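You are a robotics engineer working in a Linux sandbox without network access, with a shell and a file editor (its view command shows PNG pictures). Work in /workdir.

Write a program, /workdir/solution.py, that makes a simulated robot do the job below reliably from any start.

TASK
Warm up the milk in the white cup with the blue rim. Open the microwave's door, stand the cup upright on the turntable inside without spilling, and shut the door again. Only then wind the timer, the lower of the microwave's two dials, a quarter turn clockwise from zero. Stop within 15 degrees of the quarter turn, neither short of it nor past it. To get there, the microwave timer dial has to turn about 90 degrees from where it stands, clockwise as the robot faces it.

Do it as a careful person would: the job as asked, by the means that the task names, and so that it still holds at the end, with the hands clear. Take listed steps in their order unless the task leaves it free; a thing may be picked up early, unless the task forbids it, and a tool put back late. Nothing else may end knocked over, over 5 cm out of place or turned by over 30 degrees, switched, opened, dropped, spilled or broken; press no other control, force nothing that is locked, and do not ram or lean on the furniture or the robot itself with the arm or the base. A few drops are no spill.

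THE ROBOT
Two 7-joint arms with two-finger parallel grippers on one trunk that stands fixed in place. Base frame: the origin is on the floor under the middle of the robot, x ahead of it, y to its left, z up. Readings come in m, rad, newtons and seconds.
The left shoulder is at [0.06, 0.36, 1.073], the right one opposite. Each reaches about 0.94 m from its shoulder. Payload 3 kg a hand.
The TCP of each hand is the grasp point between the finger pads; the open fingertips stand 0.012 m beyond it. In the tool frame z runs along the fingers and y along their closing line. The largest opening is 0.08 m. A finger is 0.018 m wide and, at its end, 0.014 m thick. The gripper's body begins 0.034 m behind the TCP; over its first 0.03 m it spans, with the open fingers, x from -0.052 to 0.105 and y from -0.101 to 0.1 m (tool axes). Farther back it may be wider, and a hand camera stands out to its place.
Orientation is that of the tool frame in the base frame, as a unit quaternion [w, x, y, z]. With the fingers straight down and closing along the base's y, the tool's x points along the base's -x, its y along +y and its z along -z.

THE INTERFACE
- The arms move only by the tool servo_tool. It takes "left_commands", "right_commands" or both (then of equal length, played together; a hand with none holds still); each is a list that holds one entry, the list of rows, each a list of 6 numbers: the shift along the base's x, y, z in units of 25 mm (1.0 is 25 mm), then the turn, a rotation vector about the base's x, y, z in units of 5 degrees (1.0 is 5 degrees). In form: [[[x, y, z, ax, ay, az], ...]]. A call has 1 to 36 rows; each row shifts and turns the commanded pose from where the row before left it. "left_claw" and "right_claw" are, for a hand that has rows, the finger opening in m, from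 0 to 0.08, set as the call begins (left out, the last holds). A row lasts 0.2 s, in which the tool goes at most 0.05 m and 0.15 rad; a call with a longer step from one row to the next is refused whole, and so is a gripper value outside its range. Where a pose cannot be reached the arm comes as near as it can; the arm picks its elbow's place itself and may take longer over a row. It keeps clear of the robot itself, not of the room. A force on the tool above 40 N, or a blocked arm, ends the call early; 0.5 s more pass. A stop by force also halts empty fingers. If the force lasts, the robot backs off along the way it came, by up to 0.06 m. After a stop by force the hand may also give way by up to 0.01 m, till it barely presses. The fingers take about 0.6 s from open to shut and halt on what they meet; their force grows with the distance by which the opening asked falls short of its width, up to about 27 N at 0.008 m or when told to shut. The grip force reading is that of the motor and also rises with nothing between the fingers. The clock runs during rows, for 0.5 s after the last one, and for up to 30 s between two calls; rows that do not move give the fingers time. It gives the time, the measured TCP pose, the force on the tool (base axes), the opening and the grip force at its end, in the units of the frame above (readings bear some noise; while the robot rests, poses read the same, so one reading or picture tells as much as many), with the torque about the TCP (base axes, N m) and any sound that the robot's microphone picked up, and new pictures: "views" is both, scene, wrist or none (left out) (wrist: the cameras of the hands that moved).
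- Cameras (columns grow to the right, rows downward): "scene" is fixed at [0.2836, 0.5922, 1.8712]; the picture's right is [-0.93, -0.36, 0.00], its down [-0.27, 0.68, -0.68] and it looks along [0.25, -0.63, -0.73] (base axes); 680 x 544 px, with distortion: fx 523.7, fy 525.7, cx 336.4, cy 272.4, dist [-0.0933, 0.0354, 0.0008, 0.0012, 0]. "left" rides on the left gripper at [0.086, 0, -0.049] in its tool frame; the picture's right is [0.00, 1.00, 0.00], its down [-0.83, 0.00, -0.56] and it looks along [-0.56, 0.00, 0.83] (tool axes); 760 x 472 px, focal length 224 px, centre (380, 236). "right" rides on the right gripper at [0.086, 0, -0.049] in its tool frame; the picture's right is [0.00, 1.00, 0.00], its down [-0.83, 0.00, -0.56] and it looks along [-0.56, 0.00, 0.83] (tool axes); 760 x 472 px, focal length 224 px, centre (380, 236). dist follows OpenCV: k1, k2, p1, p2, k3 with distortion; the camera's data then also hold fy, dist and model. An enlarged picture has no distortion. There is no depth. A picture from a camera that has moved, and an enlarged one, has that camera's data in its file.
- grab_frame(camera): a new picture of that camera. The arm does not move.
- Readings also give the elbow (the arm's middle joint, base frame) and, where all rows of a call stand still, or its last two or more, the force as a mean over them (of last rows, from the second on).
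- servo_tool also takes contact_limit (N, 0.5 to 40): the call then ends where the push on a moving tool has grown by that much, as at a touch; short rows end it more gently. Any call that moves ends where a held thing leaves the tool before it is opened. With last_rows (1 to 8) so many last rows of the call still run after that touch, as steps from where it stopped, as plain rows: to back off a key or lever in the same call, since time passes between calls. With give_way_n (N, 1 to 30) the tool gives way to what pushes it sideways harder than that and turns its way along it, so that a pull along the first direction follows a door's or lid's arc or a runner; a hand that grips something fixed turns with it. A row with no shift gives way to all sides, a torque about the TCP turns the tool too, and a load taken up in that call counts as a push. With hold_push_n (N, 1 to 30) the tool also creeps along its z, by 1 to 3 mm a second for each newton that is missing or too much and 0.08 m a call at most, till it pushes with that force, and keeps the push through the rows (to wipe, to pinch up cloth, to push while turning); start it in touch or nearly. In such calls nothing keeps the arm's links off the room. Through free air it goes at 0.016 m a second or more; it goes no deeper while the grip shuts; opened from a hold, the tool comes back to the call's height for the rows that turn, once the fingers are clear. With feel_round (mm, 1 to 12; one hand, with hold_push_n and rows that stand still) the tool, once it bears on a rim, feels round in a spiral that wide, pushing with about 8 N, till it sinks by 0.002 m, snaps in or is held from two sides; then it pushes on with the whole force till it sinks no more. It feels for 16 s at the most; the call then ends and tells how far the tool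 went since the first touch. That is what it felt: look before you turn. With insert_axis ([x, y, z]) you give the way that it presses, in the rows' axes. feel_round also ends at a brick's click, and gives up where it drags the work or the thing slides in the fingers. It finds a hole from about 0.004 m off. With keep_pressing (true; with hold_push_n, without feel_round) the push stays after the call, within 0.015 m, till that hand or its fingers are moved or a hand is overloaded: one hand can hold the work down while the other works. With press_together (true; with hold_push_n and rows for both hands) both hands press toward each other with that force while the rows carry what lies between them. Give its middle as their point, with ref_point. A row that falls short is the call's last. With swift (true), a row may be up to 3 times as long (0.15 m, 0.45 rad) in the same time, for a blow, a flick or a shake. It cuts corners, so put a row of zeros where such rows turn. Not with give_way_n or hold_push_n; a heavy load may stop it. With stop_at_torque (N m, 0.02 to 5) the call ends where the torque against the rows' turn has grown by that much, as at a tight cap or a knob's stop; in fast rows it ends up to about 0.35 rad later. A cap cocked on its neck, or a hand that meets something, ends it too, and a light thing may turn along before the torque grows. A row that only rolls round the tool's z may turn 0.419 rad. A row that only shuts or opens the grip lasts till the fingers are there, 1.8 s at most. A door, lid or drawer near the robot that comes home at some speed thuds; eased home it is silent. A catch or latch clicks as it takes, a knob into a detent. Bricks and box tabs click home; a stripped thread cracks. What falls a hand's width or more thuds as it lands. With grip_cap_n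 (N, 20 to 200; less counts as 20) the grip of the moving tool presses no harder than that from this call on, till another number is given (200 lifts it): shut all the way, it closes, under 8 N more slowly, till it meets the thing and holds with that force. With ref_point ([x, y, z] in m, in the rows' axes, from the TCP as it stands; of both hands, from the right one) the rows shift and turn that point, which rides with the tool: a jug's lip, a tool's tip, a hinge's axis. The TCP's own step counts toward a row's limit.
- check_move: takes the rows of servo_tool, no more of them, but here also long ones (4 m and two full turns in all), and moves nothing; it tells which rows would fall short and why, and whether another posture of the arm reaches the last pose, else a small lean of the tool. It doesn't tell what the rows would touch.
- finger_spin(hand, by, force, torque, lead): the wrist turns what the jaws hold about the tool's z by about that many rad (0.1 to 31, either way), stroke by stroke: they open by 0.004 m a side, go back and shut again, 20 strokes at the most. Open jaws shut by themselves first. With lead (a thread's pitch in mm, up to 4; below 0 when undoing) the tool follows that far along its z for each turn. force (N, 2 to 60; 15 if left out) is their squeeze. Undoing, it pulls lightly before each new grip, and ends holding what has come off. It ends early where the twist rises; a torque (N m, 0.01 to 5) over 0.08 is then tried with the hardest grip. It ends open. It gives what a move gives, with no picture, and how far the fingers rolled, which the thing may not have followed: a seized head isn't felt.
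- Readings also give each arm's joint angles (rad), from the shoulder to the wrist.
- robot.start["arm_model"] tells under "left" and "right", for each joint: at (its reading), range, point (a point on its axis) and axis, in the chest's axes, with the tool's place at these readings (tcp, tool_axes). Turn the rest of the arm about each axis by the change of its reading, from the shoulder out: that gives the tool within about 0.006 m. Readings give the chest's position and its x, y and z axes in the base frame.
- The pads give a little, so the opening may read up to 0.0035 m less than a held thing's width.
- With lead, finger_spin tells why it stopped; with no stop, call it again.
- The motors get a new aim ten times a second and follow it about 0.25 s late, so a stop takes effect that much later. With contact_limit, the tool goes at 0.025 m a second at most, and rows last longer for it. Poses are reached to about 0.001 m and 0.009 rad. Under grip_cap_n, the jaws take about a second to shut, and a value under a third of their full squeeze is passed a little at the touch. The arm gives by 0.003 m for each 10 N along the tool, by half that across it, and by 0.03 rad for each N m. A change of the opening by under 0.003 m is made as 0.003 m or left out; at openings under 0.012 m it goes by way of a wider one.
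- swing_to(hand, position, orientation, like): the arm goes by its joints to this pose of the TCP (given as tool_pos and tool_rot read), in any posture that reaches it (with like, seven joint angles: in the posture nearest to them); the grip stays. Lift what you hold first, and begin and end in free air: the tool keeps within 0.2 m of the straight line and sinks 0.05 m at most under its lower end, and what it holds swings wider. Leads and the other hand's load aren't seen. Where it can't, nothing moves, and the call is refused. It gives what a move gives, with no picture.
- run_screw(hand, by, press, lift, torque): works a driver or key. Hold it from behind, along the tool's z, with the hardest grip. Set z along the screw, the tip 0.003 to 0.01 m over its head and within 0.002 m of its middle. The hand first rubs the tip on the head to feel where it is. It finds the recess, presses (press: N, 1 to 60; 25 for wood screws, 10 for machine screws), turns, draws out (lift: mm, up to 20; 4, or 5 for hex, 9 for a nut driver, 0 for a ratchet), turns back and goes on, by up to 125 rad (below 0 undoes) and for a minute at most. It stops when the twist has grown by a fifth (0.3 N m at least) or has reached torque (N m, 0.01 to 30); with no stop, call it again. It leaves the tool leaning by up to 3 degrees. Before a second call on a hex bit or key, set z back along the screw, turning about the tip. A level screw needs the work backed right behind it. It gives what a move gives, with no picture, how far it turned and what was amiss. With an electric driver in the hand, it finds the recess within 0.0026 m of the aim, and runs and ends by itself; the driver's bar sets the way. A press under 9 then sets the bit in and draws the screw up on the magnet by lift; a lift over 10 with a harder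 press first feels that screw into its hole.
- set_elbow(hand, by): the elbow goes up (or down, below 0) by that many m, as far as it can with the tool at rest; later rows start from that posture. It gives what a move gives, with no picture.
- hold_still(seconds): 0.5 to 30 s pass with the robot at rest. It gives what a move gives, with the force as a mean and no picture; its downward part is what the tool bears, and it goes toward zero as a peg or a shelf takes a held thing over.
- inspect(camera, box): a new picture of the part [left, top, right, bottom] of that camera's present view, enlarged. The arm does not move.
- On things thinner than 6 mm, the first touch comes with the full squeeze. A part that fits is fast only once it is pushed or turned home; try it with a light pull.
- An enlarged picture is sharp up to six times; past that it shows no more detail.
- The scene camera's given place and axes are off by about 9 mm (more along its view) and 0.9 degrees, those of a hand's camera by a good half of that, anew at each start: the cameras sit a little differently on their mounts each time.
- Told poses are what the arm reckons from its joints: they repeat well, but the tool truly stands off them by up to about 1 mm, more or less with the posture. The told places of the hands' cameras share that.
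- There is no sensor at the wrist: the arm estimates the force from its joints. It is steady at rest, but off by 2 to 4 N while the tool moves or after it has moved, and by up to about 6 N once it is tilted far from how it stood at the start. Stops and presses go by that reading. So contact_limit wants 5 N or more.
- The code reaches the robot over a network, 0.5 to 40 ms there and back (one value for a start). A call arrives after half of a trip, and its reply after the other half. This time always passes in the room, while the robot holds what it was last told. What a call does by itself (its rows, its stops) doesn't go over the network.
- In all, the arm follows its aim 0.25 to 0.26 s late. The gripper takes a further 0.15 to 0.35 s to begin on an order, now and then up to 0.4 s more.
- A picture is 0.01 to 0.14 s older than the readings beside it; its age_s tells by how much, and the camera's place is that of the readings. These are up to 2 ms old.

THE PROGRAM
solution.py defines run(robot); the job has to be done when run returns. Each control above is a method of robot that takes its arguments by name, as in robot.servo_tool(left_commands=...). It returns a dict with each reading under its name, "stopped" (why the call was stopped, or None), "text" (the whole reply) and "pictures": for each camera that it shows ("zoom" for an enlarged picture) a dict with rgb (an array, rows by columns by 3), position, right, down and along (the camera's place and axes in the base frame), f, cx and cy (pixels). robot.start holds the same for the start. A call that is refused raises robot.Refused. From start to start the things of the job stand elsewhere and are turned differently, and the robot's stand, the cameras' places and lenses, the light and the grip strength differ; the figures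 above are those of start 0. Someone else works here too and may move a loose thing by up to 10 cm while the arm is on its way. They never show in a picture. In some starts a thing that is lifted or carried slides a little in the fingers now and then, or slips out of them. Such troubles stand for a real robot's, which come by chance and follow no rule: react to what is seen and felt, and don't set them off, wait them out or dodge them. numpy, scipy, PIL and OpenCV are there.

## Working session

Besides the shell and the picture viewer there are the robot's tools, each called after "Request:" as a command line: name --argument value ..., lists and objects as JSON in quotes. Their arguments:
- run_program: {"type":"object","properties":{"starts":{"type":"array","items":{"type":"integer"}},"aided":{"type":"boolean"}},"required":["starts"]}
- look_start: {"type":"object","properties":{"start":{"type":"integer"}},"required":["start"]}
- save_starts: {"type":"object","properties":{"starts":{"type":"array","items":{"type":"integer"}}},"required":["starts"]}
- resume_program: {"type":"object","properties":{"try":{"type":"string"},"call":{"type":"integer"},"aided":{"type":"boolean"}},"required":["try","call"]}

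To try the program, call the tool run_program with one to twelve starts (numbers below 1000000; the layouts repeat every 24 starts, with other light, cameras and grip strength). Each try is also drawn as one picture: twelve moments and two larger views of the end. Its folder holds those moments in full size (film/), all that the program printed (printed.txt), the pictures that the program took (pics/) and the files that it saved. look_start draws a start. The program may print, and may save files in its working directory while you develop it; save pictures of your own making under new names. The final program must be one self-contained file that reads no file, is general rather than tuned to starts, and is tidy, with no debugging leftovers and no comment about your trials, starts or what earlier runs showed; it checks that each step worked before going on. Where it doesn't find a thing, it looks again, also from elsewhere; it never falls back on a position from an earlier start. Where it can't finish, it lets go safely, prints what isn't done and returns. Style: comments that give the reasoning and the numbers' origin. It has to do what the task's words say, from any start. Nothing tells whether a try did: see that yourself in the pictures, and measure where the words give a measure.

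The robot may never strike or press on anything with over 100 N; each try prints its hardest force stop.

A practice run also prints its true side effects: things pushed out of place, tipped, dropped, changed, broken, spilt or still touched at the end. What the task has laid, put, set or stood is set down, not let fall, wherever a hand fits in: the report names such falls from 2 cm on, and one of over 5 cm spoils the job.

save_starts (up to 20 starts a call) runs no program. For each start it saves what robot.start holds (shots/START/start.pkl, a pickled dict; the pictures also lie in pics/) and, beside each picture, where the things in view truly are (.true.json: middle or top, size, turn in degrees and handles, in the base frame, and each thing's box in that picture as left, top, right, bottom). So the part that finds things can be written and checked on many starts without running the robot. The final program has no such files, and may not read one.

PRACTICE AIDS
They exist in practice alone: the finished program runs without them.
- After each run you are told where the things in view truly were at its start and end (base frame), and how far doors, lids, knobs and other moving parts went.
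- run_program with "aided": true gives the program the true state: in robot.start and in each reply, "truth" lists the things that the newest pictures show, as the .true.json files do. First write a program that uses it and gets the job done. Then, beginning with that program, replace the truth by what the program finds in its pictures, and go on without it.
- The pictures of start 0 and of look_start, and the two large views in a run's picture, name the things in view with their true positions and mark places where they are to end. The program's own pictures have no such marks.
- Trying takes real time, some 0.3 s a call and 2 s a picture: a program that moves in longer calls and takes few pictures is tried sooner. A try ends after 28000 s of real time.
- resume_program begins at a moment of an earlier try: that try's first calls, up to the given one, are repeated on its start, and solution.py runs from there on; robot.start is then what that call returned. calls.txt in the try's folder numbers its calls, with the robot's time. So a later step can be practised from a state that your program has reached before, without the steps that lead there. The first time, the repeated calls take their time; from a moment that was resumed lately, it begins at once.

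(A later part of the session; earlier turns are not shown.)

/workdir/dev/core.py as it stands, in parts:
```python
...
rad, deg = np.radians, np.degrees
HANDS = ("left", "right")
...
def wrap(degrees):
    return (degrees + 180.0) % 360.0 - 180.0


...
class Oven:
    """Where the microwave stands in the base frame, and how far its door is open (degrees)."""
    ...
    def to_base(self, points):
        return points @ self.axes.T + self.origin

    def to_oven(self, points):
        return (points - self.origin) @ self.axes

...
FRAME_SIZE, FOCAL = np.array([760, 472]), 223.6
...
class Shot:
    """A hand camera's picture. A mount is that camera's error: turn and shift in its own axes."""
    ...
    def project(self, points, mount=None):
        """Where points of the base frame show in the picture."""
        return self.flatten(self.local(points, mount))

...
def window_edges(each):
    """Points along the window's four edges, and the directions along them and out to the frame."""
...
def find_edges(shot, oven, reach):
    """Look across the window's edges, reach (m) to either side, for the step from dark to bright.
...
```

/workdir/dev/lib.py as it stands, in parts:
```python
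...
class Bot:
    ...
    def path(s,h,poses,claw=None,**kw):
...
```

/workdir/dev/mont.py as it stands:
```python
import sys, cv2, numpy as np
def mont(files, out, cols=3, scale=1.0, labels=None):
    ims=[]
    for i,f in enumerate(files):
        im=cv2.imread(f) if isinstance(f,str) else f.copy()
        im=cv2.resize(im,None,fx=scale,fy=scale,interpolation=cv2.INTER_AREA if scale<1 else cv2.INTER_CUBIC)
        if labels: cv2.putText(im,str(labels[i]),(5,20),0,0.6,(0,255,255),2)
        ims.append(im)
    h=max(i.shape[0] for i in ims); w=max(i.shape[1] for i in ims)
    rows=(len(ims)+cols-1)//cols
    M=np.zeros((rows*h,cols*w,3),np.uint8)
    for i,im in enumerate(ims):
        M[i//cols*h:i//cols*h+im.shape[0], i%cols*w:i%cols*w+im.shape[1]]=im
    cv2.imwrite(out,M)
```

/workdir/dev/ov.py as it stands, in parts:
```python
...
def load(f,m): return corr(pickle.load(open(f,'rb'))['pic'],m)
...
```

```bash
cd /workdir; cat src/50_moves.py src/60_sight.py; cat dev/aid_job.py
```

```text
# ---------------------------------------------------------------------------------------------
# Moving.
# ---------------------------------------------------------------------------------------------
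ROW_TIME, MOST_ROWS = 0.2, 36
BRISK, CALM, CREEP = 0.16, 0.09, 0.02   # top speeds in m/s: empty, with milk, into contact


class Body:
    """The robot's controls, in terms of postures and of poses in the oven frame."""

    def __init__(self, robot, planner):
        self.robot, self.planner, self.now = robot, planner, robot.start
        # Rows count from the commanded pose, which under load is not the measured one.
        self.aims = {arm: self.measured(arm) for arm in planner.arms}

    def read(self, arm, name):
        return np.array(self.now[f"{arm.side}_{name}"])

    def joints(self, arm):
        return self.read(arm, "joint angles")

    def measured(self, arm):
        """The tool's pose in the base frame."""
        return self.read(arm, "tool_pos"), Rotation.from_quat(np.roll(self.read(arm, "tool_rot"), -1)).as_matrix()

    def pose(self, arm):
        """The commanded pose in the oven frame."""
        p, r = self.aims[arm]
        return self.planner.oven.to_oven(p), self.planner.oven.axes.T @ r

    def play(self, arm, rows, claw=None, **options):
        if claw is not None:
            options[f"{arm.side}_claw"] = float(claw)
        self.now = self.robot.servo_tool(**{f"{arm.side}_commands": [np.asarray(rows).tolist()]}, **options)
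        return self.now["stopped"]

    def trace(self, arm, curve, speed, **options):
        """Lead the tool along curve(t), t from 0 to 1, easing in and out so that the milk stays
        calm. Tells whether it got to the end."""
        def steps(t):
            p, r = self.planner.oven.pose(*curve(t))
            p, r = np.concatenate([[self.aims[arm][0]], p]), np.concatenate([[self.aims[arm][1]], r])
            return p[1:], r[1:], np.diff(p, axis=0), rotvec(r[1:] @ inverse(r[:-1]))

        *_, shifts, turns = steps(np.linspace(0, 1, 12))
        length = np.maximum(np.linalg.norm(shifts, axis=1), 0.3 * np.linalg.norm(turns, axis=1)).sum()
        n = int(1.5 * length / (speed * ROW_TIME)) + 2   # the eased top speed is 1.5 times the mean
        t = np.arange(1, n + 1) / n
        p, r, shifts, turns = steps(t * t * (3 - 2 * t))
        rows = np.c_[shifts / 0.025, deg(turns) / 5]     # servo_tool's units
        for part in np.array_split(np.arange(n), -(-n // MOST_ROWS)):
            stopped = self.play(arm, rows[part], **options)
            self.aims[arm] = p[part[-1]], r[part[-1]]
            if stopped or np.linalg.norm(self.measured(arm)[0] - p[part[-1]]) > 0.012:
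                self.aims[arm] = self.measured(arm)
                return False
        return True

    def move(self, arm, pose, speed=BRISK, **options):
        p, r = self.pose(arm)
        spin = rotvec(pose[1] @ r.T)
        return self.trace(arm, lambda t: (p + t[:, None] * (pose[0] - p), matrix(t[:, None] * spin) @ r),
                          speed, **options)

    def grip(self, arm, opening):
        """Set the fingers, give them their 1.4 s at the worst, and tell the opening."""
        self.play(arm, np.zeros((6, 6)), claw=opening)
        return float(self.read(arm, "finger_gap"))

    def astray(self, arm, q):
        """How far (m) any part of the arm stands from where posture q would have it."""
        return np.linalg.norm(arm.cover(q)[0] - arm.cover(self.joints(arm))[0], axis=1).max()

    def hop(self, arm, q, within):
        """One short swing. The robot lets its elbow settle a little off the posture that it is
        given, always to the same side, so further tries lean the other way."""
        p, r = arm.tool(q)
        like = q
        for _ in range(4):
            try:
                self.now = self.robot.swing_to(hand=arm.side, position=p.tolist(), like=like.tolist(),
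                                               orientation=np.roll(Rotation.from_matrix(r).as_quat(), 1).tolist())
            except self.robot.Refused:
                return False
            self.aims[arm] = self.measured(arm) if self.now["stopped"] else (p, r)
            if self.now["stopped"] or not within < self.astray(arm, q) < 0.08:
                break
            like = np.clip(like + 1.2 * (q - self.joints(arm)), arm.low, arm.high)
        return not self.now["stopped"] and self.astray(arm, q) < 0.04

    def reach(self, arm, end):
        """Go to a posture through free air, by another route if the robot turns one down. The
        hops are so short that swing_to has no other way to take than the straight one."""
        for _ in range(4):
            route = self.planner.route(arm, self.joints(arm), end, self.joints(self.planner.other(arm)))
            legs = zip([self.joints(arm)] + route, route)
            hops = [q for a, b in legs for q in np.linspace(a, b, int(np.ceil(np.abs(b - a).max() / 0.7)) + 1)[1:]]
            if route and all(self.hop(arm, q, 0.008 if q is hops[-1] else 0.02) for q in hops):
                return True
        return False

    def park(self, arm):
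        goal = self.planner.parked(arm)
        return self.astray(arm, goal) < 0.04 or self.reach(arm, goal)

    def travel(self, plan):
        """Park the other arm and go to where the plan begins."""
        return (self.park(self.planner.other(plan.arm)) and self.reach(plan.arm, plan.q)
                and (plan.path is None or self.planner.holds(plan, self.joints(plan.arm))))
# ---------------------------------------------------------------------------------------------
# Seeing the microwave. Its door's window is a dark rectangle in a white frame.
# ---------------------------------------------------------------------------------------------
WINDOW_X, WINDOW_Y, WINDOW_Z = 0.001, (-0.292, -0.051), (0.926, 1.088)
FRAME_SIZE, FOCAL = np.array([760, 472]), 223.6
CAMERA_AXES = np.stack([(0, 1, 0), np.cross(CAMERA_LOOKS, (0, 1, 0)), CAMERA_LOOKS], 1)


class Shot:
    """A hand camera's picture. A mount is that camera's error: turn and shift in its own axes."""

    def __init__(self, picture, gap, mount):
        self.mount = mount
        self.rgb = picture["rgb"].astype(np.float32)
        self.grey = self.rgb.mean(2)
        self.eye = np.asarray(picture["position"], float)
        self.axes = Rotation.from_matrix(np.stack([picture[k] for k in ("right", "down", "along")], 1)).as_matrix()
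        self.f, self.centre = picture["f"], np.array([picture["cx"], picture["cy"]])
        # The fingers hide part of the picture; they are drawn 4 mm fatter for the mount's error.
        self.open = np.ones(self.grey.shape, np.float32)
        for box in finger_boxes(gap).reshape(-1, 3, 2) + (-0.004, 0.004):
            corners = (grid(*box) - CAMERA_AT) @ CAMERA_AXES
            cv2.fillConvexPoly(self.open, cv2.convexHull(self.flatten(corners).astype(np.int32)), 0)

    def flatten(self, local):
        return self.centre + self.f * local[..., :2] / np.maximum(local[..., 2:], 1e-3)

    def local(self, points, mount=None):
        mount = self.mount if mount is None else mount
        return ((points - self.eye) @ self.axes - mount[3:]) @ matrix(mount[:3])

    def project(self, points, mount=None):
        """Where points of the base frame show in the picture."""
        return self.flatten(self.local(points, mount))

    def place(self):
        return self.eye + self.axes @ self.mount[3:]

    def at(self, image, pixels):
        """An image's values between its pixels, whose middles lie at the halves; 0 outside."""
        flat = np.clip(pixels.reshape(-1, 1, 2) - 0.5, -9, 9999).astype(np.float32)
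        values = [cv2.remap(image, part, None, cv2.INTER_LINEAR) for part in np.split(flat, range(30000, len(flat), 30000))]
        return np.concatenate(values).reshape(pixels.shape[:-1])

    def sees(self, pixels):
        return self.at(self.open, pixels) > 0.999


def window_edges(each):
    """Points along the window's four edges, and the directions along them and out to the frame."""
    (y0, y1), (z0, z1) = WINDOW_Y, WINDOW_Z
    corners = np.array([(WINDOW_X, y0, z0), (WINDOW_X, y1, z0), (WINDOW_X, y1, z1), (WINDOW_X, y0, z1)])
    sides = np.roll(corners, -1, 0) - corners
    points = (corners[:, None] + np.linspace(0.08, 0.92, each)[:, None] * sides[:, None]).reshape(-1, 3)
    along = np.repeat(sides / np.linalg.norm(sides, axis=1, keepdims=True), each, 0)
    return points, along, np.cross(along, (1, 0, 0))


def window_score(shots, origins, axes):
    """How well doors with these origins (n, 3) and axes (n, 3, 3) fit the pictures: the frame is
    bright and colourless all round, and the glass a step inside it much darker."""
    edge, _, out = window_edges(5)
    pairs = origins[:, None, None] + np.stack([edge + 0.018 * out, edge - 0.025 * out]) @ inverse(axes)[:, None]
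    score = np.zeros(len(origins))
    for shot in shots:
        pixels = shot.project(pairs)
        frame = shot.at(np.log(shot.rgb.min(2) + 20), pixels[:, 0])
        glass = shot.at(np.log(shot.grey + 20), pixels[:, 1])
        facing = ((origins - shot.eye) * axes[..., 0]).sum(-1) > 0.03
        score += facing * (shot.sees(pixels).all(1) * (np.clip(frame - glass, 0, 0.6) / 0.6 - 0.4)).mean(1)
    return score


def guess_ovens(shots):
    """The likeliest places of the microwave, from a search of all that the arms could reach."""
    def scores(g):
        return np.concatenate([window_score(shots, np.c_[part[:, :2], 0 * part[:, 0]], turn("z", rad(part[:, 2])))
                               for part in np.array_split(g, len(g) // 20000 + 1)])

    g = grid(np.arange(0.3, 1.05, 0.015), np.arange(-0.6, 0.9, 0.02), np.arange(-70, 71, 5))
    score, guesses = scores(g), []
    for _ in range(3):
        top = g[score.argmax()]
        score[(np.abs(g - top) < (0.05, 0.06, 12)).all(1)] = -9
        near = top + grid(*[np.linspace(-1, 1, 9)] * 3) * (0.02, 0.025, 5)
        fine = scores(near)
        guesses.append(near[fine > fine.max() - 0.03].mean(0))
    return [Oven(x, y, 0.0, yaw) for x, y, yaw in guesses]


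def find_edges(shot, oven, reach):
    """Look across the window's edges, reach (m) to either side, for the step from dark to bright.
    Gives the door's points that were found, their pixels and the edges' normals there."""
    def pixels(points):
        return shot.project(oven.to_base(points @ door_axes(oven.door).T))

    points, along, out = window_edges(20)
    middle = pixels(points)
    tangent, outward = pixels(points + 1e-3 * along) - middle, pixels(points + 1e-3 * out) - middle
    tangent /= np.linalg.norm(tangent, axis=1, keepdims=True) + 1e-9
    normal = tangent[:, ::-1] * (1, -1)
    scale = (outward * normal).sum(1)                 # pixels for each millimetre
    normal *= np.sign(scale)[:, None]
    limit = np.clip(1000 * reach * np.abs(scale), 3, 40)
    offsets = np.arange(-42, 42.1, 0.5)
    lines = middle[:, None] + offsets[:, None] * normal[:, None]
    profile = sum(shot.at(shot.grey, lines + k * tangent[:, None]) for k in (-2, -1, 0, 1, 2)) / 5
    slope = cv2.GaussianBlur(np.gradient(profile, axis=1), (11, 1), 1.5)
    slope[(np.abs(offsets) > limit[:, None]) | ~shot.sees(lines + 2 * normal[:, None])
          | ~shot.sees(lines - 2 * normal[:, None])] = 0
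    k, rows = slope.argmax(1).clip(6, len(offsets) - 7), np.arange(len(points))
    a, b, c = (slope[rows, k + j] for j in (-1, 0, 1))
    found = middle + (offsets[k] + 0.25 * (a - c) / np.minimum(a - 2 * b + c, -1e-6))[:, None] * normal
    good = (np.minimum(a, c) > 0) & (profile[rows, k + 6] > 1.35 * profile[rows, k - 6] + 5)
    return points[good], found[good], normal[good]


def edge_errors(shot, oven, edges, mount=None):
    """How far the found edges lie from the model's, in pixels of an unenlarged picture."""
    points, found, normal = edges
    pixels = shot.project(oven.to_base(points @ door_axes(oven.door).T), mount)
    return ((pixels - found) * normal).sum(1) * FOCAL / shot.f


def fit_oven(shots, oven, mounts, reaches):
    """Fit the shut microwave's place and both cameras' mounts to all pictures together.
    Gives the fitted oven and, for each picture, the share of the window's edge that fits."""
    def errors(v):
        trial = Oven(*v[:4])
        seen = [edge_errors(shot, trial, e, v[4:].reshape(2, 6)[int(shot.mount is mounts[1])]) for shot, e in zip(shots, edges)]
        # Edges are good to 0.3 px; the robot's description gives the spread of the mounts.
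        return np.concatenate([np.concatenate(seen) / 0.3, [v[2] / 0.0005], v[4:] / np.tile([0.005] * 3 + [0.003] * 3, 2)])

    for reach in reaches:
        edges = [find_edges(shot, oven, reach) for shot in shots]
        v = least_squares(errors, np.r_[oven.origin, oven.yaw, mounts[0], mounts[1]], loss="cauchy",
                          f_scale=reach * 700, x_scale=np.r_[[1.0] * 3, 100, [1.0] * 12], max_nfev=15).x
        oven, mounts[0][:], mounts[1][:] = Oven(*v[:4]), v[4:10], v[10:]
    return oven, np.array([(np.abs(edge_errors(shot, oven, e)) < 0.7).sum() / 80 for shot, e in zip(shots, edges)])

import pickle, time
np.set_printoptions(precision=4,suppress=True,linewidth=200)
_play=Body.play
def play(self,arm,rows,claw=None,**o):
    s=_play(self,arm,rows,claw,**o); l=self.now; h=arm.side
    print('   play',len(rows),'t',l['time_s'],h,l[h+'_tool_pos'],'F',l[h+'_ft_force'],'T',l[h+'_wrist_torque'],'gap',l[h+'_finger_gap'],l[h+'_grip_force'],'stop',s,[x for x in l['text'].split('\n') if 'sound' in x or 'hear' in x]); return s
Body.play=play
_hop=Body.hop
def hop(self,arm,end,w):
    r=_hop(self,arm,end,w)
    if not r or self.astray(arm,end)>w: print('   HOP',self.astray(arm,end).round(3),arm.side,r,self.joints(arm),end,self.now['stopped'])
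    return r
Body.hop=hop
_swing=Body.reach
def swing(self,arm,end):
    r=_swing(self,arm,end); print('   reach',arm.side,r,'t',self.now['time_s'],self.joints(arm),'err',np.abs(self.joints(arm)-end).max().round(3),self.now['stopped']); return r
Body.reach=swing
def project(pic,P):
    d=np.asarray(P,float)-pic['position']; z=d@pic['along']
    return np.stack([pic['cx']+pic['f']*(d@pic['right'])/z,pic['cy']+pic['f']*(d@pic['down'])/z],-1)
class Job:
    def __init__(s,robot):
        s.robot=robot; s.P=Planner(robot.start); s.B=Body(robot,s.P); s.n=0; s.T={}
        s.note(robot.start)
        T=s.T; t=T['microwave timer dial']; D=T['microwave door']
        s.P.oven=Oven(D['pivot'][0],D['pivot'][1],0,deg(np.arctan2(t['axis'][1],t['axis'][0])))
        s.P.oven.door=float(D['now'])
        pickle.dump(robot.start,open('start.pkl','wb'))
    def note(s,r):
        for t in r.get('truth') or []: s.T[t['name']]=t
    def cup(s):
        c=s.T['coffee cup']; a=rad(c['yaw']); ax=np.array(c['centre'])-.016*np.array([np.cos(a),np.sin(a),0]); ax[2]=c['foot_top_z'][0]
        return s.P.oven.to_oven(ax),wrap(c['yaw']-s.P.oven.yaw)
    def shot(s,arm,name,pts=None):
        if pts is None:
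            r=s.robot.grab_frame(camera=arm.side); pic=r['pictures'][arm.side]
        else:
            p,R=s.B.measured(arm); al=R@CAMERA_LOOKS; ri=R[:,1]
            uv=project(dict(position=p+R@CAMERA_AT,along=al,right=ri,down=np.cross(al,ri),f=223.6,cx=380,cy=236),s.P.oven.to_base(pts))
            lo=np.clip(uv.min(0)-12,0,(740,452)); hi=np.clip(uv.max(0)+12,20,(760,472))
            half=((hi-lo)/(760,472)).max()*np.array([380,236]); mid=np.clip((lo+hi)/2,half,(760,472)-half); lo,hi=mid-half,mid+half
            r=s.robot.inspect(camera=arm.side,box=[int(x) for x in (*lo,*hi)]); pic=r['pictures']['zoom']
        s.note(r); s.n+=1
        pickle.dump(dict(pic=pic,side=arm.side,truth=dict(s.T),now={k:v for k,v in s.B.now.items() if k not in('pictures','truth')}),open(f'{s.n:02d}_{name}.pkl','wb'))
    def cup_pts(s): return s.cup()[0]+grid((-.06,.06),(-.06,.06),(0,.06))
    def survey(s):
        P,B=s.P,s.B; front=grid((0,.1),(-.46,0),(.87,1.13)); P.cup=s.cup()[0]
        for arm in P.arms: s.shot(arm,'oven',front)
        for arm in P.arms:
            B.park(P.other(arm))
            g=grid((.3,.38,.46),np.arange(-45,46,15),(30,40),(0,)); v=np.c_[g,g[:,0]+.002*np.abs(g[:,1])]
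            p=P.look(arm,B.joints(arm),np.array([.03,-.22,1.07]),v); print('look',p.view); assert B.travel(p)
            s.shot(arm,'oven',front); s.shot(arm,'wide'); y0=p.view[1]
            g=grid((.3,.38,.46),np.arange(-50,51,10),(15,25),(-60,0,60)); v=np.c_[g,g[:,0]-.01*np.minimum(np.abs(g[:,1]-y0),45)]
            p=P.look(arm,B.joints(arm),np.array([.0,-.22,1.0]),v); print('look',p.view); assert B.travel(p)
            s.shot(arm,'oven',front)
    def door(s,begin,end):
        P,B=s.P,s.B
        for k in range(3):
            p=P.door(begin,end); arm=p.arm; print('door',arm.side,p.room,p.hold,p.shut,p.wide)
            if B.travel(p): break
            print('TRAVEL FAILED')
        else: assert 0
        def at(a): return bar_pose(a,p.shut+(p.wide-p.shut)*a/WIDE_OPEN,p.hold)
        s.shot(arm,'bar')
        B.grip(arm,BAR_GAP)
        B.move(arm,at(np.float64(begin)),CALM); print('gap',B.grip(arm,0))
        if end>begin: print(B.trace(arm,lambda t:at(begin+t*(end-begin)),.12))
        else:
            print(B.trace(arm,lambda t:at(begin+t*(4-begin)),.12))
            print(B.trace(arm,lambda t:at(4-4.2*t),CREEP))
        B.grip(arm,BAR_GAP); B.move(arm,backed(B.pose(arm),.08)); s.shot(arm,'bar'); P.oven.door=float(end); B.grip(arm,FULL_OPEN)
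        print('door now',s.T['microwave door']['now'])
    def put(s):
        P,B=s.P,s.B
        for k in range(9):
            foot,hd=s.cup(); P.cup=foot
            g=grid((.2,.26,.32),np.arange(-60,61,15),(30,38,46),(0,)); v=np.c_[g,g[:,0]+.001*np.abs(g[:,1])-.004*g[:,2]]
            p=best(P.look(a,B.joints(a),foot+.04*UP,v) for a in P.arms); print('look',p.arm.side,p.view)
            if B.travel(p): s.shot(p.arm,'cup',s.cup_pts())
            foot,hd=s.cup(); P.cup=foot; p=P.carry(foot,hd); final=p is not None and (p.room>.8 or k>0)
            if not final: p=P.stage(foot,hd)
            arm=p.arm; print('carry' if final else 'stage',arm.side,foot,hd,p.room,p.hold,p.yaw,p.spot,p.spot_yaw)
            if not B.travel(p): print('TRAVEL FAILED'); continue
            s.shot(arm,'pre')
            f2,h2=s.cup()
            if np.linalg.norm(f2-foot)>.005: print('MOVED',f2,h2); continue
            g=cup_pose(foot,p.yaw,p.hold)
            B.move(arm,before_cup(*g,p.yaw,p.hold,.048),CALM); s.shot(arm,'near')
            f2,h2=s.cup()
            if np.linalg.norm(f2-foot)>.005: print('MOVED',f2,h2); B.move(arm,before_cup(*g,p.yaw,p.hold)); continue
            B.move(arm,g,CALM); s.shot(arm,'at'); print('gap',B.grip(arm,0)); s.shot(arm,'held')
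            if final:
                inn=cavity_way(p.spot,p.spot_yaw,p.gate,p.gate_yaw); way=roof_way(foot,p.yaw,p.gate,p.gate_yaw)[1:]+inn[2::-1]
            else: way=stage_way(foot,p.yaw,p.spot,p.spot_yaw)[1:]
            for i,stop in enumerate(way):
                print(B.move(arm,cup_pose(*stop,p.hold),CALM))
                if i in (0,2,3,4,6): s.shot(arm,'carried'); print('   cup',i,s.cup(),s.T['coffee cup']['tilt'],'off',s.cup()[0]-stop[0])
            print('down',B.move(arm,cup_pose(p.spot-.003*UP,p.spot_yaw,p.hold),.006,contact_limit=5))
            B.grip(arm,FULL_OPEN)
            if final:
                for stop in inn[1:3]: B.move(arm,cup_pose(*stop,p.hold),CALM); s.shot(arm,'placed')
                print('   cup',s.cup(),s.T['coffee cup']['tilt']); P.cup=None
                B.move(arm,cup_pose(*inn[3],p.hold)); return
            B.move(arm,before_cup(*B.pose(arm),p.spot_yaw,p.hold),CALM); s.shot(arm,'pre')
    def dial(s):
        P,B=s.P,s.B; p=P.dial(45); arm=p.arm; print('dial',arm.side,p.room,p.pitch,p.begin)
        assert B.travel(p); B.grip(arm,DIAL_GAP); pts=TIMER+grid((-.034,0),(-.035,.035),(-.035,.035)); s.shot(arm,'dial',pts); s.shot(arm,'dialw')
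        for k in range(2):
            a=dial_pose(p.begin,p.pitch); B.move(arm,off_dial(a)); B.move(arm,a,CALM); print('gap',B.grip(arm,0))
            print(B.trace(arm,lambda t:dial_pose(p.begin+45*t,p.pitch),CALM)); B.grip(arm,DIAL_GAP)
            B.move(arm,off_dial(B.pose(arm)),CALM); s.shot(arm,'dial',pts); print('dial',s.T['microwave timer dial']['now'])
        B.move(arm,off_dial(a)); s.shot(arm,'dial',pts)
        B.park(arm); s.note(s.robot.grab_frame(camera='scene')); print('dial',s.T['microwave timer dial']['now'])
def run(robot):
    import io,contextlib,traceback
    with open('log.txt','w') as f, contextlib.redirect_stdout(f):
        try:
            j=Job(robot); j.survey(); j.door(0,WIDE_OPEN); j.put(); j.door(j.T['microwave door']['now'],0); j.dial(); e=''
        except Exception: e=traceback.format_exc(); print(e)
    print(e[-400:])
```

```bash
cd /workdir; cat dev/v1.py dev/pk.py dev/truth.py dev/layouts.py; ls runs; ls runs/010_start28; python3 - <<'E'
import pickle
d=pickle.load(open('runs/010_start28/03_oven.pkl','rb'))
for k,v in d['truth'].items(): print(k,v)
print({k:v for k,v in d['pic'].items() if k!='rgb'})
print(d['now'].keys())
E
```

```text
import sys,time,glob,pickle; sys.path.insert(0,'dev')
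from core import *; from layouts import *
np.set_printoptions(precision=3,suppress=True,linewidth=200)
for s in range(28):
    S=start(s); o=layout(s)[0]; mounts=[np.zeros(6),np.zeros(6)]; t=time.time()
    shots=[Shot(S['pictures'][h],.08,m) for h,m in zip(HANDS,mounts)]
    G=guess_ovens(shots); t1=time.time()-t
    sc=[window_score(shots,g.origin[None],g.axes[None])[0] for g in G]
    f,sh=fit_oven(shots,G[0],mounts,(.02,.008,.003))
    print(s,np.round(sc,2),'coarse',np.r_[(G[0].origin[:2]-o[:2])*1000,G[0].yaw-o[3]].round(1),'fine',np.r_[(f.origin-o[:3])*1000,f.yaw-o[3]].round(1),sh,'%.1f %.1f'%(t1,time.time()-t))
import sys,glob,pickle,cv2,numpy as np
sys.path.insert(0,'/workdir/dev')
from mont import mont
def show(files,out,cols=3,W=500):
    ims=[]
    for f in files:
        im=pickle.load(open(f,'rb'))['pic']['rgb'][:,:,::-1]; s=W/max(im.shape[1],im.shape[0]*1.3)
        ims.append(cv2.resize(im,None,fx=s,fy=s,interpolation=cv2.INTER_AREA))
    mont(ims,out,cols,1,[f.split('/')[-2][4:]+' '+f.split('/')[-1][:-4] for f in files])
if __name__=='__main__':
    show([f for a in sys.argv[3:] for f in sorted(glob.glob(a))],'dev/m1.png',int(sys.argv[1]),int(sys.argv[2]))
import json, pickle
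def truth(s):
    T={}
    for c in ('scene','left','right'):
        for t in json.load(open(f'/workdir/shots/{s}/pics/000_{c}.true.json'))['things']:
            T.setdefault(t['name'],t)
    return T
def start(s): return pickle.load(open(f'/workdir/shots/{s}/start.pkl','rb'))
import sys; sys.path.insert(0,'/workdir/dev')
from truth import *
import numpy as np
def layout(s):
    T=truth(s); t=T['microwave timer dial']; yaw=np.degrees(np.arctan2(t['axis'][1],t['axis'][0])); D=T['microwave door']; c=T['coffee cup']
    a=np.radians(c['yaw']); axis=np.array(c['centre'])-.016*np.array([np.cos(a),np.sin(a),0]); axis[2]=1.13
    return (D['pivot'][0],D['pivot'][1],0.,float(yaw)),axis,c['yaw']-yaw
003_start0
004_start0
005_start0
006_start0
007_start0
008_start0
009_start1
009_start11
009_start16
009_start2
009_start3
009_start9
010_start28
010_start29
010_start30
010_start31
010_start33
010_start34
010_start39
010_start40
010_start41
010_start43
010_start44
010_start47
01_oven.pkl
02_oven.pkl
03_oven.pkl
04_wide.pkl
05_oven.pkl
06_oven.pkl
07_wide.pkl
08_oven.pkl
09_bar.pkl
10_bar.pkl
11_cup.pkl
12_cup.pkl
13_pre.pkl
14_near.pkl
15_at.pkl
16_held.pkl
17_carried.pkl
18_carried.pkl
19_carried.pkl
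20_carried.pkl
21_carried.pkl
22_placed.pkl
23_placed.pkl
24_bar.pkl
25_bar.pkl
26_dial.pkl
27_dialw.pkl
28_dial.pkl
29_dial.pkl
30_dial.pkl
calls.txt
film
film.png
log.txt
pics
printed.txt
solution.py
start.pkl
microwave door {'name': 'microwave door', 'centre': [0.706, 0.046, 1.001], 'handles': [[0.654, -0.099, 1.001]], 'moves': 'turns', 'axis': [0.0, 0.0, -1.0], 'pivot': [0.692, 0.218, 0.995], 'now': 0.0, 'shut_open': [0.0, 100.0]}
coffee cup {'name': 'coffee cup', 'centre': [0.739, -0.165, 1.16], 'size': [0.097, 0.065, 0.06], 'yaw': 113.0, 'tilt': 0, 'foot_top_z': [1.13, 1.19]}
microwave timer dial {'name': 'microwave timer dial', 'centre': [0.678, -0.184, 0.957], 'handles': [[0.678, -0.184, 0.957]], 'moves': 'turns', 'axis': [1.0, 0.0, 0.0], 'pivot': [0.692, -0.184, 0.957], 'now': 0.0, 'shut_open': [0.0, 300.0]}
microwave power dial {'name': 'microwave power dial', 'centre': [0.678, -0.184, 1.054], 'handles': [[0.678, -0.184, 1.054]], 'moves': 'turns', 'axis': [1.0, 0.0, 0.0], 'pivot': [0.692, -0.184, 1.054], 'now': 180.0, 'shut_open': [0.0, 180.0]}
cloves drawer {'name': 'cloves drawer', 'centre': [0.933, -0.175, 1.245], 'handles': [[0.865, -0.175, 1.239]], 'moves': 'slides', 'axis': [-1.0, 0.0, 0.0], 'now': 0.0, 'shut_open': [0.0, 0.117]}
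nutmeg drawer {'name': 'nutmeg drawer', 'centre': [0.933, -0.053, 1.245], 'handles': [[0.865, -0.053, 1.239]], 'moves': 'slides', 'axis': [-1.0, 0.0, 0.0], 'now': 0.0, 'shut_open': [0.0, 0.117]}
microwave turntable {'name': 'microwave turntable', 'centre': [0.872, 0.037, 0.908], 'moves': 'turns', 'axis': [0.0, 0.0, 1.0], 'pivot': [0.872, 0.037, 0.9], 'now': 0.0, 'shut_open': [0.0, 90.0]}
spice tin lid {'name': 'spice tin lid', 'centre': [0.938, -0.053, 1.255], 'size': [0.05, 0.05, 0.009], 'yaw': -90.0, 'tilt': 0, 'foot_top_z': [1.25, 1.259]}
{'position': array([ 0.4983, -0.1309,  1.2201]), 'right': array([ 0.4989, -0.8666, -0.0014]), 'down': array([-0.6069, -0.3482, -0.7144]), 'along': array([ 0.6187,  0.3573, -0.6998]), 'f': 359.0, 'cx': 262.0, 'cy': 258.5, 'age_s': 0.03}
dict_keys(['stopped', 'text', 'time_s', 'left_tool_pos', 'left_tool_rot', 'left_ft_force', 'left_wrist_torque', 'left_finger_gap', 'left_grip_force', 'left_joint angles', 'left_elbow', 'right_tool_pos', 'right_tool_rot', 'right_ft_force', 'right_wrist_torque', 'right_finger_gap', 'right_grip_force', 'right_joint angles', 'right_elbow', 'chest position', 'chest axes'])
```

```bash
cd /workdir; python3 dev/pk.py 3 640 'runs/010_start28/0[1-9]_*.pkl'
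```

```text
(no output)
```

View /workdir/dev/m1.png

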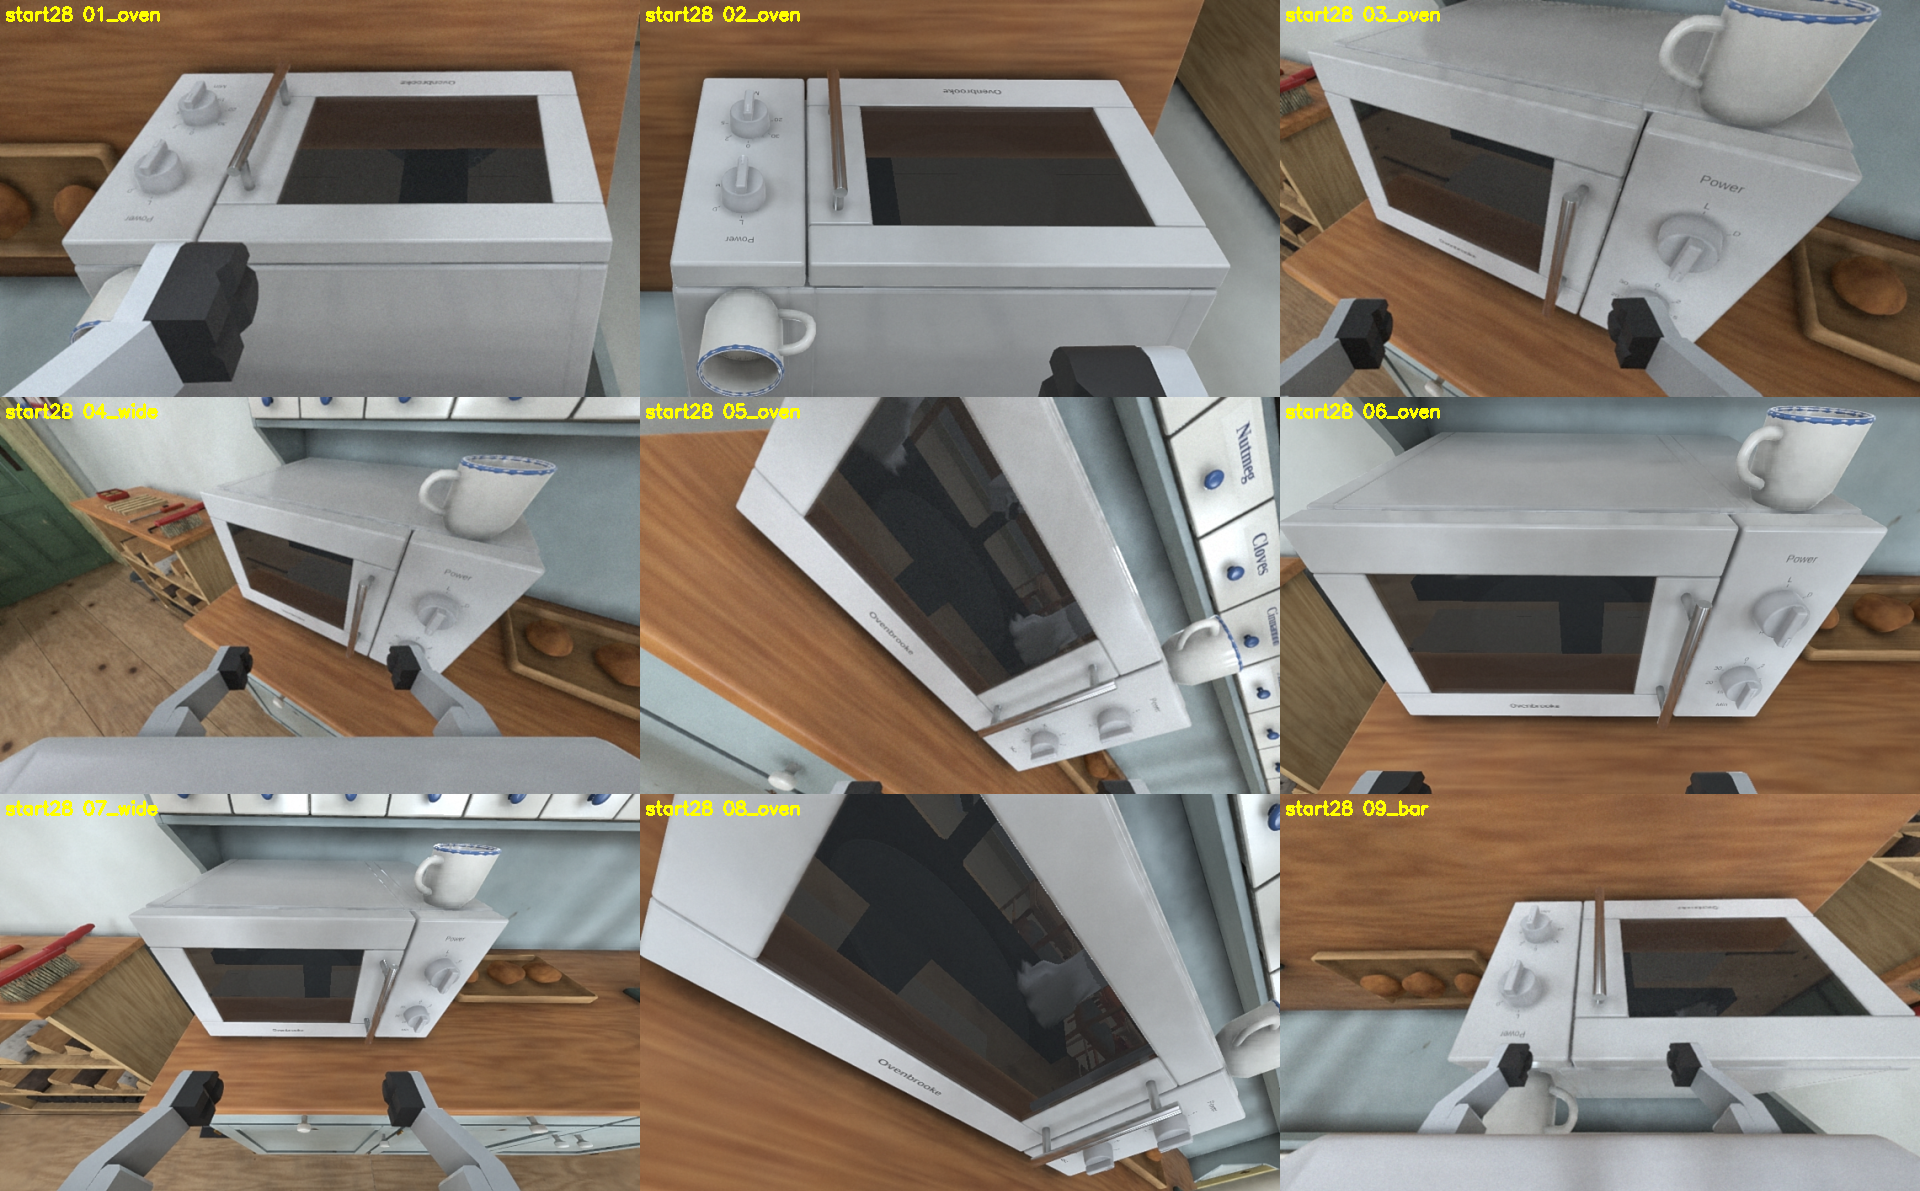

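```bash
cd /workdir; cat > dev/data.py <<'E'
import sys,glob,pickle,os; sys.path.insert(0,'/workdir/dev')
from core import *
np.set_printoptions(precision=4,suppress=True,linewidth=200)
RUNS=sorted(glob.glob('/workdir/runs/009_*')+glob.glob('/workdir/runs/010_*'))
def load(run,pat='*'):
    out=[]
    for f in sorted(glob.glob(f'{run}/[0-9]*_{pat}.pkl')):
        d=pickle.load(open(f,'rb')); d['file']=f; out.append(d)
    return out
def true_oven(d):
    T=d['truth']; t=T['microwave timer dial']; D=T['microwave door']
    o=Oven(D['pivot'][0],D['pivot'][1],0,deg(np.arctan2(t['axis'][1],t['axis'][0]))); o.door=D['now']; return o
def true_cup(d):
    c=d['truth']['coffee cup']; o=true_oven(d); a=rad(c['yaw']); ax=np.array(c['centre'])-.016*np.array([np.cos(a),np.sin(a),0]); ax[2]=c['foot_top_z'][0]
    return o.to_oven(ax),wrap(c['yaw']-o.yaw)
def shot_of(d,mounts):
    return Shot(d['pic'],d['now'][d['side']+'_finger_gap'],mounts[HANDS.index(d['side'])])
E
cat > dev/c1.py <<'E'
from data import *
import core
from scipy.sparse import lil_matrix
runs=[]
for r in RUNS:
    D=load(r,'oven')+load(r,'wide')+load(r,'bar')[:1]
    if len(D)<8: continue
    m=[np.zeros(6),np.zeros(6)]; runs.append((r,true_oven(D[0]),m,[shot_of(d,m) for d in D]))
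print(len(runs))
G=np.array([-0.292,-0.051,0.926,1.088,0.0,0.002])  # y0,y1,z0,z1,xfront,xback
def model(G,side,t,eye):
    y0,y1,z0,z1,xf,xb=G
    c=np.array([(y0,z0),(y1,z0),(y1,z1),(y0,z1),(y0,z0)]); yz=c[side]+t[:,None]*(c[side+1]-c[side])
    out=np.array([(0,-1),(1,0),(0,1),(-1,0)])[side]
    reveal=((eye[1:]-yz)*out).sum(1)<0
    return np.c_[np.where(reveal,xb,xf),yz]
X=np.zeros((len(runs),18))
for reach in (.025,.012,.005,.003,.002):
    core.WINDOW_Y=G[:2]; core.WINDOW_Z=G[2:4]; core.WINDOW_X=G[4:].mean()
    allp=window_edges(20)[0]; E=[]
    for k,(r,o,m,S) in enumerate(runs):
        m[0][:]=X[k,:6]; m[1][:]=X[k,6:12]; e=[]
        for s in S:
            p,f,n=find_edges(s,o,reach); i=np.array([np.abs(allp-q).sum(1).argmin() for q in p],int)
            e.append((i//20,np.linspace(.08,.92,20)[i%20],f,n))
        E.append(e)
    def res_run(G,k,x):
        r,o,m,S=runs[k]; oo=Oven(o.origin[0]+x[12],o.origin[1]+x[13],x[14],o.yaw+x[15]); out=[]
        for s,(side,t,f,n) in zip(S,E[k]):
            h=int(s.mount is m[1]); P=oo.to_base(model(G,side,t,oo.to_oven(s.eye)))
            px=s.centre+(s.project(P,x[6*h:6*h+6])-s.centre)*(1+x[16+h])
            out.append(((px-f)*n).sum(1)*FOCAL/s.f/.3)
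        return np.concatenate(out+[x/np.r_[[.006]*3,[.003]*3,[.006]*3,[.003]*3,.0003,.0003,.0002,.05,FS,FS]])
    FS=float(sys.argv[1]) if len(sys.argv)>1 else 1e-5
    def res(v): return np.concatenate([res_run(v[:6],k,v[6+18*k:24+18*k]) for k in range(len(runs))])
    L=[len(res_run(G,k,X[k])) for k in range(len(runs))]; sp=lil_matrix((sum(L),6+X.size),dtype=int); sp[:,:6]=1; a=0
    for k,l in enumerate(L): sp[a:a+l,6+18*k:24+18*k]=1; a+=l
    v=least_squares(res,np.r_[G,X.ravel()],jac_sparsity=sp,loss='soft_l1',f_scale=max(1,reach*300),x_scale='jac',max_nfev=25).x
    G=v[:6]; X=v[6:].reshape(-1,18); R=res(v); print(reach,G,'med',np.median(np.abs(R))*.3,'n',len(R))
for k,(r,o,m,S) in enumerate(runs): print(r[-8:],(X[k]*1000).round(1),np.median(np.abs(res_run(G,k,X[k])))*.3)
print('mean',(X.mean(0)*1000).round(1)); print('std',(X.std(0)*1000).round(1))
pickle.dump({r:X[k] for k,(r,*_) in enumerate(runs)},open('/workdir/dev/mounts.pkl','wb'))
E
time python3 dev/c1.py
```

```text
12
0.025 [-0.2903 -0.0469  0.9249  1.0871  0.0005  0.001 ] med 0.27508335046917626 n 8400
0.012 [-0.2882 -0.0426  0.9223  1.0856  0.0005  0.0004] med 0.15576196199450626 n 8453
0.005 [-0.2883 -0.0428  0.9222  1.0855  0.0006  0.0003] med 0.1392863930269868 n 8439
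0.003 [-0.2884 -0.0429  0.9222  1.0854  0.0007  0.0003] med 0.1323780910617434 n 8367
0.002 [-0.2884 -0.0429  0.9222  1.0854  0.0007  0.0002] med 0.13012428206548568 n 8309
_start28 [ -5.3  -9.7   5.6   1.8   2.6 -11.5  -0.6   7.6  -1.1   6.   -6.    5.2   1.3   1.9  -0.1   6.7   0.    0. ] 0.14629376650531506
_start29 [-3.5 11.8  5.4 -2.7  5.2 14.5  9.2 -2.9  7.  -1.5  3.1 -4.2 -0.1 -0.2 -0.1 44.8  0.  -0. ] 0.18935160994513422
_start30 [ 9.   5.2  7.2 -4.3 -4.7  2.9 -3.1 -8.6  7.4  0.5 -3.7  5.2  1.6  0.4  0.6 21.5  0.  -0. ] 0.1123254306438129
_start31 [ -1.4   1.5   9.   -1.3  -2.1  -7.2   3.5  -3.1   8.4   1.2  -2.5  -7.9  -0.1  -0.1   0.5 215.    0.    0. ] 0.12720399365360183
_start33 [  1.4   1.8  -3.    0.7   0.2  -1.5   6.5  -2.    0.3   0.1   1.2   2.6  -0.6  -0.2  -0.5 103.3   0.   -0. ] 0.12748011239594637
_start34 [  7.   -0.1   1.2   0.7  -0.1   5.3   1.4  -0.3   7.2   1.8   0.6  -4.8   0.1   1.7  -0.4 185.1   0.   -0. ] 0.10165585118183867
_start39 [ -0.   -0.4  -0.   -4.2  -1.5   0.3  -4.7   7.1  -8.6  -3.3   2.   -4.2   0.2  -1.    0.7 150.1   0.   -0. ] 0.1220544222911786
_start40 [  1.7   3.4 -13.3   5.5   2.9   7.8   5.8  -6.2   9.3   0.7   1.5   4.2   0.5   0.3  -0.9  91.2   0.    0. ] 0.2241548693517614
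_start41 [ 7.9 -4.6  0.4  2.7 -2.  -6.  -6.6  5.4 -6.3 -3.1 -5.6 -4.8  0.9 -0.5  0.2 25.7  0.   0. ] 0.08376678941439651
_start43 [  7.4  -4.2  -7.1  -0.8  -3.7   4.3  -2.9   2.7   3.6  -1.3   6.7  -3.3  -0.4   0.6  -0.2 122.8   0.    0. ] 0.14251667394772013
_start44 [ -3.7  -1.5  -4.7  -0.7  -3.1   3.8   3.4   0.3  -5.3  -4.2   1.8  -0.6  -0.5   0.4   0.3 300.8   0.    0. ] 0.11787562926558291
_start47 [ 4.1  2.3 -5.9  0.7 -6.  11.6  4.7  5.6  8.3  1.7 -3.9 -6.5 -0.9 -0.6  0.  71.7  0.   0. ] 0.1344444740342355
mean [  2.    0.5  -0.4  -0.2  -1.    2.    1.4   0.5   2.5  -0.1  -0.4  -1.6   0.2   0.2   0.  111.6   0.    0. ]
std [ 4.8  5.2  6.4  2.7  3.2  7.3  4.7  5.1  6.2  2.7  3.7  4.5  0.7  0.8  0.5 84.9  0.   0. ]
real	0m15.408s
user	0m14.549s
sys	0m0.747s
```

```bash
cd /workdir; sed -i 's/max_nfev=25/max_nfev=60,tr_options=dict(atol=1e-10,btol=1e-10,maxiter=2000)/' dev/c1.py; time python3 dev/c1.py 0.01; python3 dev/c1.py
```

```text
12
0.025 [-0.288  -0.0423  0.9227  1.0867 -0.0007  0.0007] med 0.20050837643662112 n 8400
0.012 [-0.2881 -0.0426  0.9224  1.0859  0.0002  0.0006] med 0.15185020896123833 n 8455
0.005 [-0.2883 -0.0429  0.9221  1.0854  0.0007  0.0005] med 0.13100795626718587 n 8413
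0.003 [-0.2884 -0.043   0.9222  1.0853  0.0008  0.0004] med 0.12093663811416311 n 8259
0.002 [-0.2884 -0.0431  0.9222  1.0853  0.0008  0.0004] med 0.11868627092921977 n 8123
_start28 [ -5.6 -10.    5.9   1.9   2.5 -11.5  -2.8   8.1  -2.7   6.   -6.7   3.8   1.5   1.9  -0.2 -57.4   1.8   8.1] 0.1525576659246032
_start29 [ -3.6  10.9   4.8  -2.4   5.2  12.5   9.   -3.1   6.7  -1.5   3.   -3.6  -0.5  -0.2   0.  114.3   7.7  -2.1] 0.19247590696213288
_start30 [ 9.1  4.5  6.8 -4.  -4.7  3.  -3.1 -8.5  7.4  0.5 -3.7  5.3  1.3  0.5  0.7 44.2  0.3 -0.5] 0.10300308530474027
_start31 [ -1.9   1.1   9.2  -1.1  -2.4  -7.4   2.7   2.9   6.8  -0.5  -2.8  -8.4   0.2  -0.1   0.3 179.6   3.4   2.9] 0.08667362710492939
_start33 [  1.4   1.6  -3.3   0.8   0.1  -1.9   6.8  -2.5   0.7   0.2   1.2   3.5  -1.   -0.2  -0.3 147.1   1.1  -3.5] 0.10691192819374033
_start34 [  6.6  -0.6   0.8   0.8  -0.2   4.6   2.3  -1.2   7.7   2.1   0.9  -3.6  -0.1   1.8  -0.3 226.3   3.5  -3.8] 0.09969890597434172
_start39 [-1.  -1.  -0.1 -4.1 -1.9 -0.8 -4.3  7.7 -7.8 -3.6  2.  -3.4  0.3 -0.7  0.8 69.   6.2 -1.5] 0.11338638368474566
_start40 [  0.6   4.4 -12.2   5.1   2.5   8.4   9.1   4.1  10.6  -2.2   3.2  -0.4   1.1   0.2  -1.1  27.8   2.    9.3] 0.1470235131665425
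_start41 [ 7.6 -4.8  0.3  2.8 -2.1 -6.6 -7.3  5.3 -6.8 -3.  -5.8 -4.9  0.8 -0.5  0.3 31.2  2.7  1.6] 0.08691337650085297
_start43 [  7.   -4.2  -7.4  -0.8  -3.9   4.8  -3.9   9.7   2.3  -3.4   6.2  -3.1  -0.1   0.5  -0.7 163.2   1.8   0.8] 0.12380340970102577
_start44 [ -3.9  -1.9  -4.6  -0.6  -3.2   3.7   2.5   0.9  -5.7  -4.3   1.6  -1.2  -0.4   0.5   0.3 241.    1.6   4. ] 0.1196938403569609
_start47 [ 3.5  1.3 -5.5  1.  -6.2 10.6  3.6  6.7  8.1  1.4 -4.2 -7.5 -0.6 -0.5 -0.1 31.5  5.6  5.8] 0.13016440671258053
mean [  1.6   0.1  -0.5  -0.1  -1.2   1.6   1.2   2.5   2.3  -0.7  -0.4  -2.    0.2   0.3  -0.  101.5   3.1   1.7]
std [ 4.8  5.1  6.1  2.6  3.2  7.1  5.2  5.3  6.3  2.8  3.9  4.2  0.8  0.8  0.5 87.6  2.2  4.2]
12
0.025 [-0.288  -0.0421  0.9228  1.0866 -0.0006  0.0005] med 0.21389574706537196 n 8400
0.012 [-0.2882 -0.0425  0.9225  1.0858  0.0003  0.0004] med 0.15886346574182417 n 8435
0.005 [-0.2883 -0.0428  0.9222  1.0855  0.0006  0.0003] med 0.13885094098852108 n 8431
0.003 [-0.2884 -0.0429  0.9222  1.0854  0.0007  0.0003] med 0.1322711124782065 n 8366
0.002 [-0.2884 -0.0429  0.9222  1.0854  0.0007  0.0002] med 0.1307397774499037 n 8310
_start28 [ -5.3  -9.7   5.6   1.8   2.6 -11.5  -0.6   7.6  -1.1   6.   -6.    5.2   1.3   1.9  -0.1   7.    0.    0. ] 0.14663188138416833
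_start29 [-3.5 11.8  5.4 -2.7  5.2 14.5  9.2 -2.9  7.  -1.5  3.1 -4.2 -0.1 -0.2 -0.1 45.   0.  -0. ] 0.18883040309889781
_start30 [ 9.   5.2  7.2 -4.3 -4.7  2.9 -3.1 -8.6  7.4  0.5 -3.7  5.2  1.6  0.4  0.6 21.6  0.  -0. ] 0.11228061410752715
_start31 [ -1.4   1.5   9.   -1.3  -2.1  -7.2   3.5  -3.2   8.3   1.2  -2.5  -7.9  -0.1  -0.1   0.5 215.6   0.    0. ] 0.12600167403132267
_start33 [  1.4   1.8  -3.    0.7   0.2  -1.5   6.5  -2.    0.4   0.1   1.2   2.6  -0.6  -0.2  -0.5 103.5   0.   -0. ] 0.1283560096525804
_start34 [  7.   -0.1   1.2   0.7  -0.1   5.3   1.4  -0.3   7.2   1.8   0.6  -4.8   0.1   1.7  -0.4 185.1   0.   -0. ] 0.10148671355017433
_start39 [ -0.   -0.4  -0.   -4.2  -1.5   0.3  -4.7   7.1  -8.6  -3.3   2.   -4.2   0.2  -1.    0.7 150.1   0.   -0. ] 0.12341402522156308
_start40 [  1.7   3.4 -13.3   5.5   2.9   7.8   5.8  -6.2   9.3   0.7   1.5   4.2   0.5   0.3  -0.9  91.    0.    0. ] 0.22511864364287396
_start41 [ 7.9 -4.6  0.4  2.7 -2.  -6.  -6.6  5.4 -6.3 -3.1 -5.6 -4.8  0.9 -0.5  0.2 25.8  0.   0. ] 0.08358682881044721
_start43 [  7.4  -4.2  -7.1  -0.8  -3.7   4.3  -2.9   2.7   3.6  -1.3   6.7  -3.3  -0.4   0.6  -0.2 122.3   0.    0. ] 0.14286658067171185
_start44 [ -3.7  -1.5  -4.7  -0.7  -3.1   3.8   3.4   0.3  -5.3  -4.2   1.8  -0.6  -0.5   0.4   0.3 300.6   0.    0. ] 0.11708824317855143
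_start47 [ 4.1  2.3 -5.9  0.7 -6.  11.6  4.7  5.6  8.3  1.7 -3.9 -6.5 -0.9 -0.6  0.  71.2  0.   0. ] 0.13365180841808053
mean [  2.    0.5  -0.4  -0.2  -1.    2.    1.4   0.5   2.5  -0.1  -0.4  -1.6   0.2   0.2   0.  111.6   0.    0. ]
std [ 4.8  5.2  6.4  2.7  3.2  7.3  4.8  5.1  6.2  2.7  3.7  4.5  0.7  0.8  0.5 84.9  0.   0. ]
real	0m14.612s
user	0m13.914s
sys	0m0.626s
```

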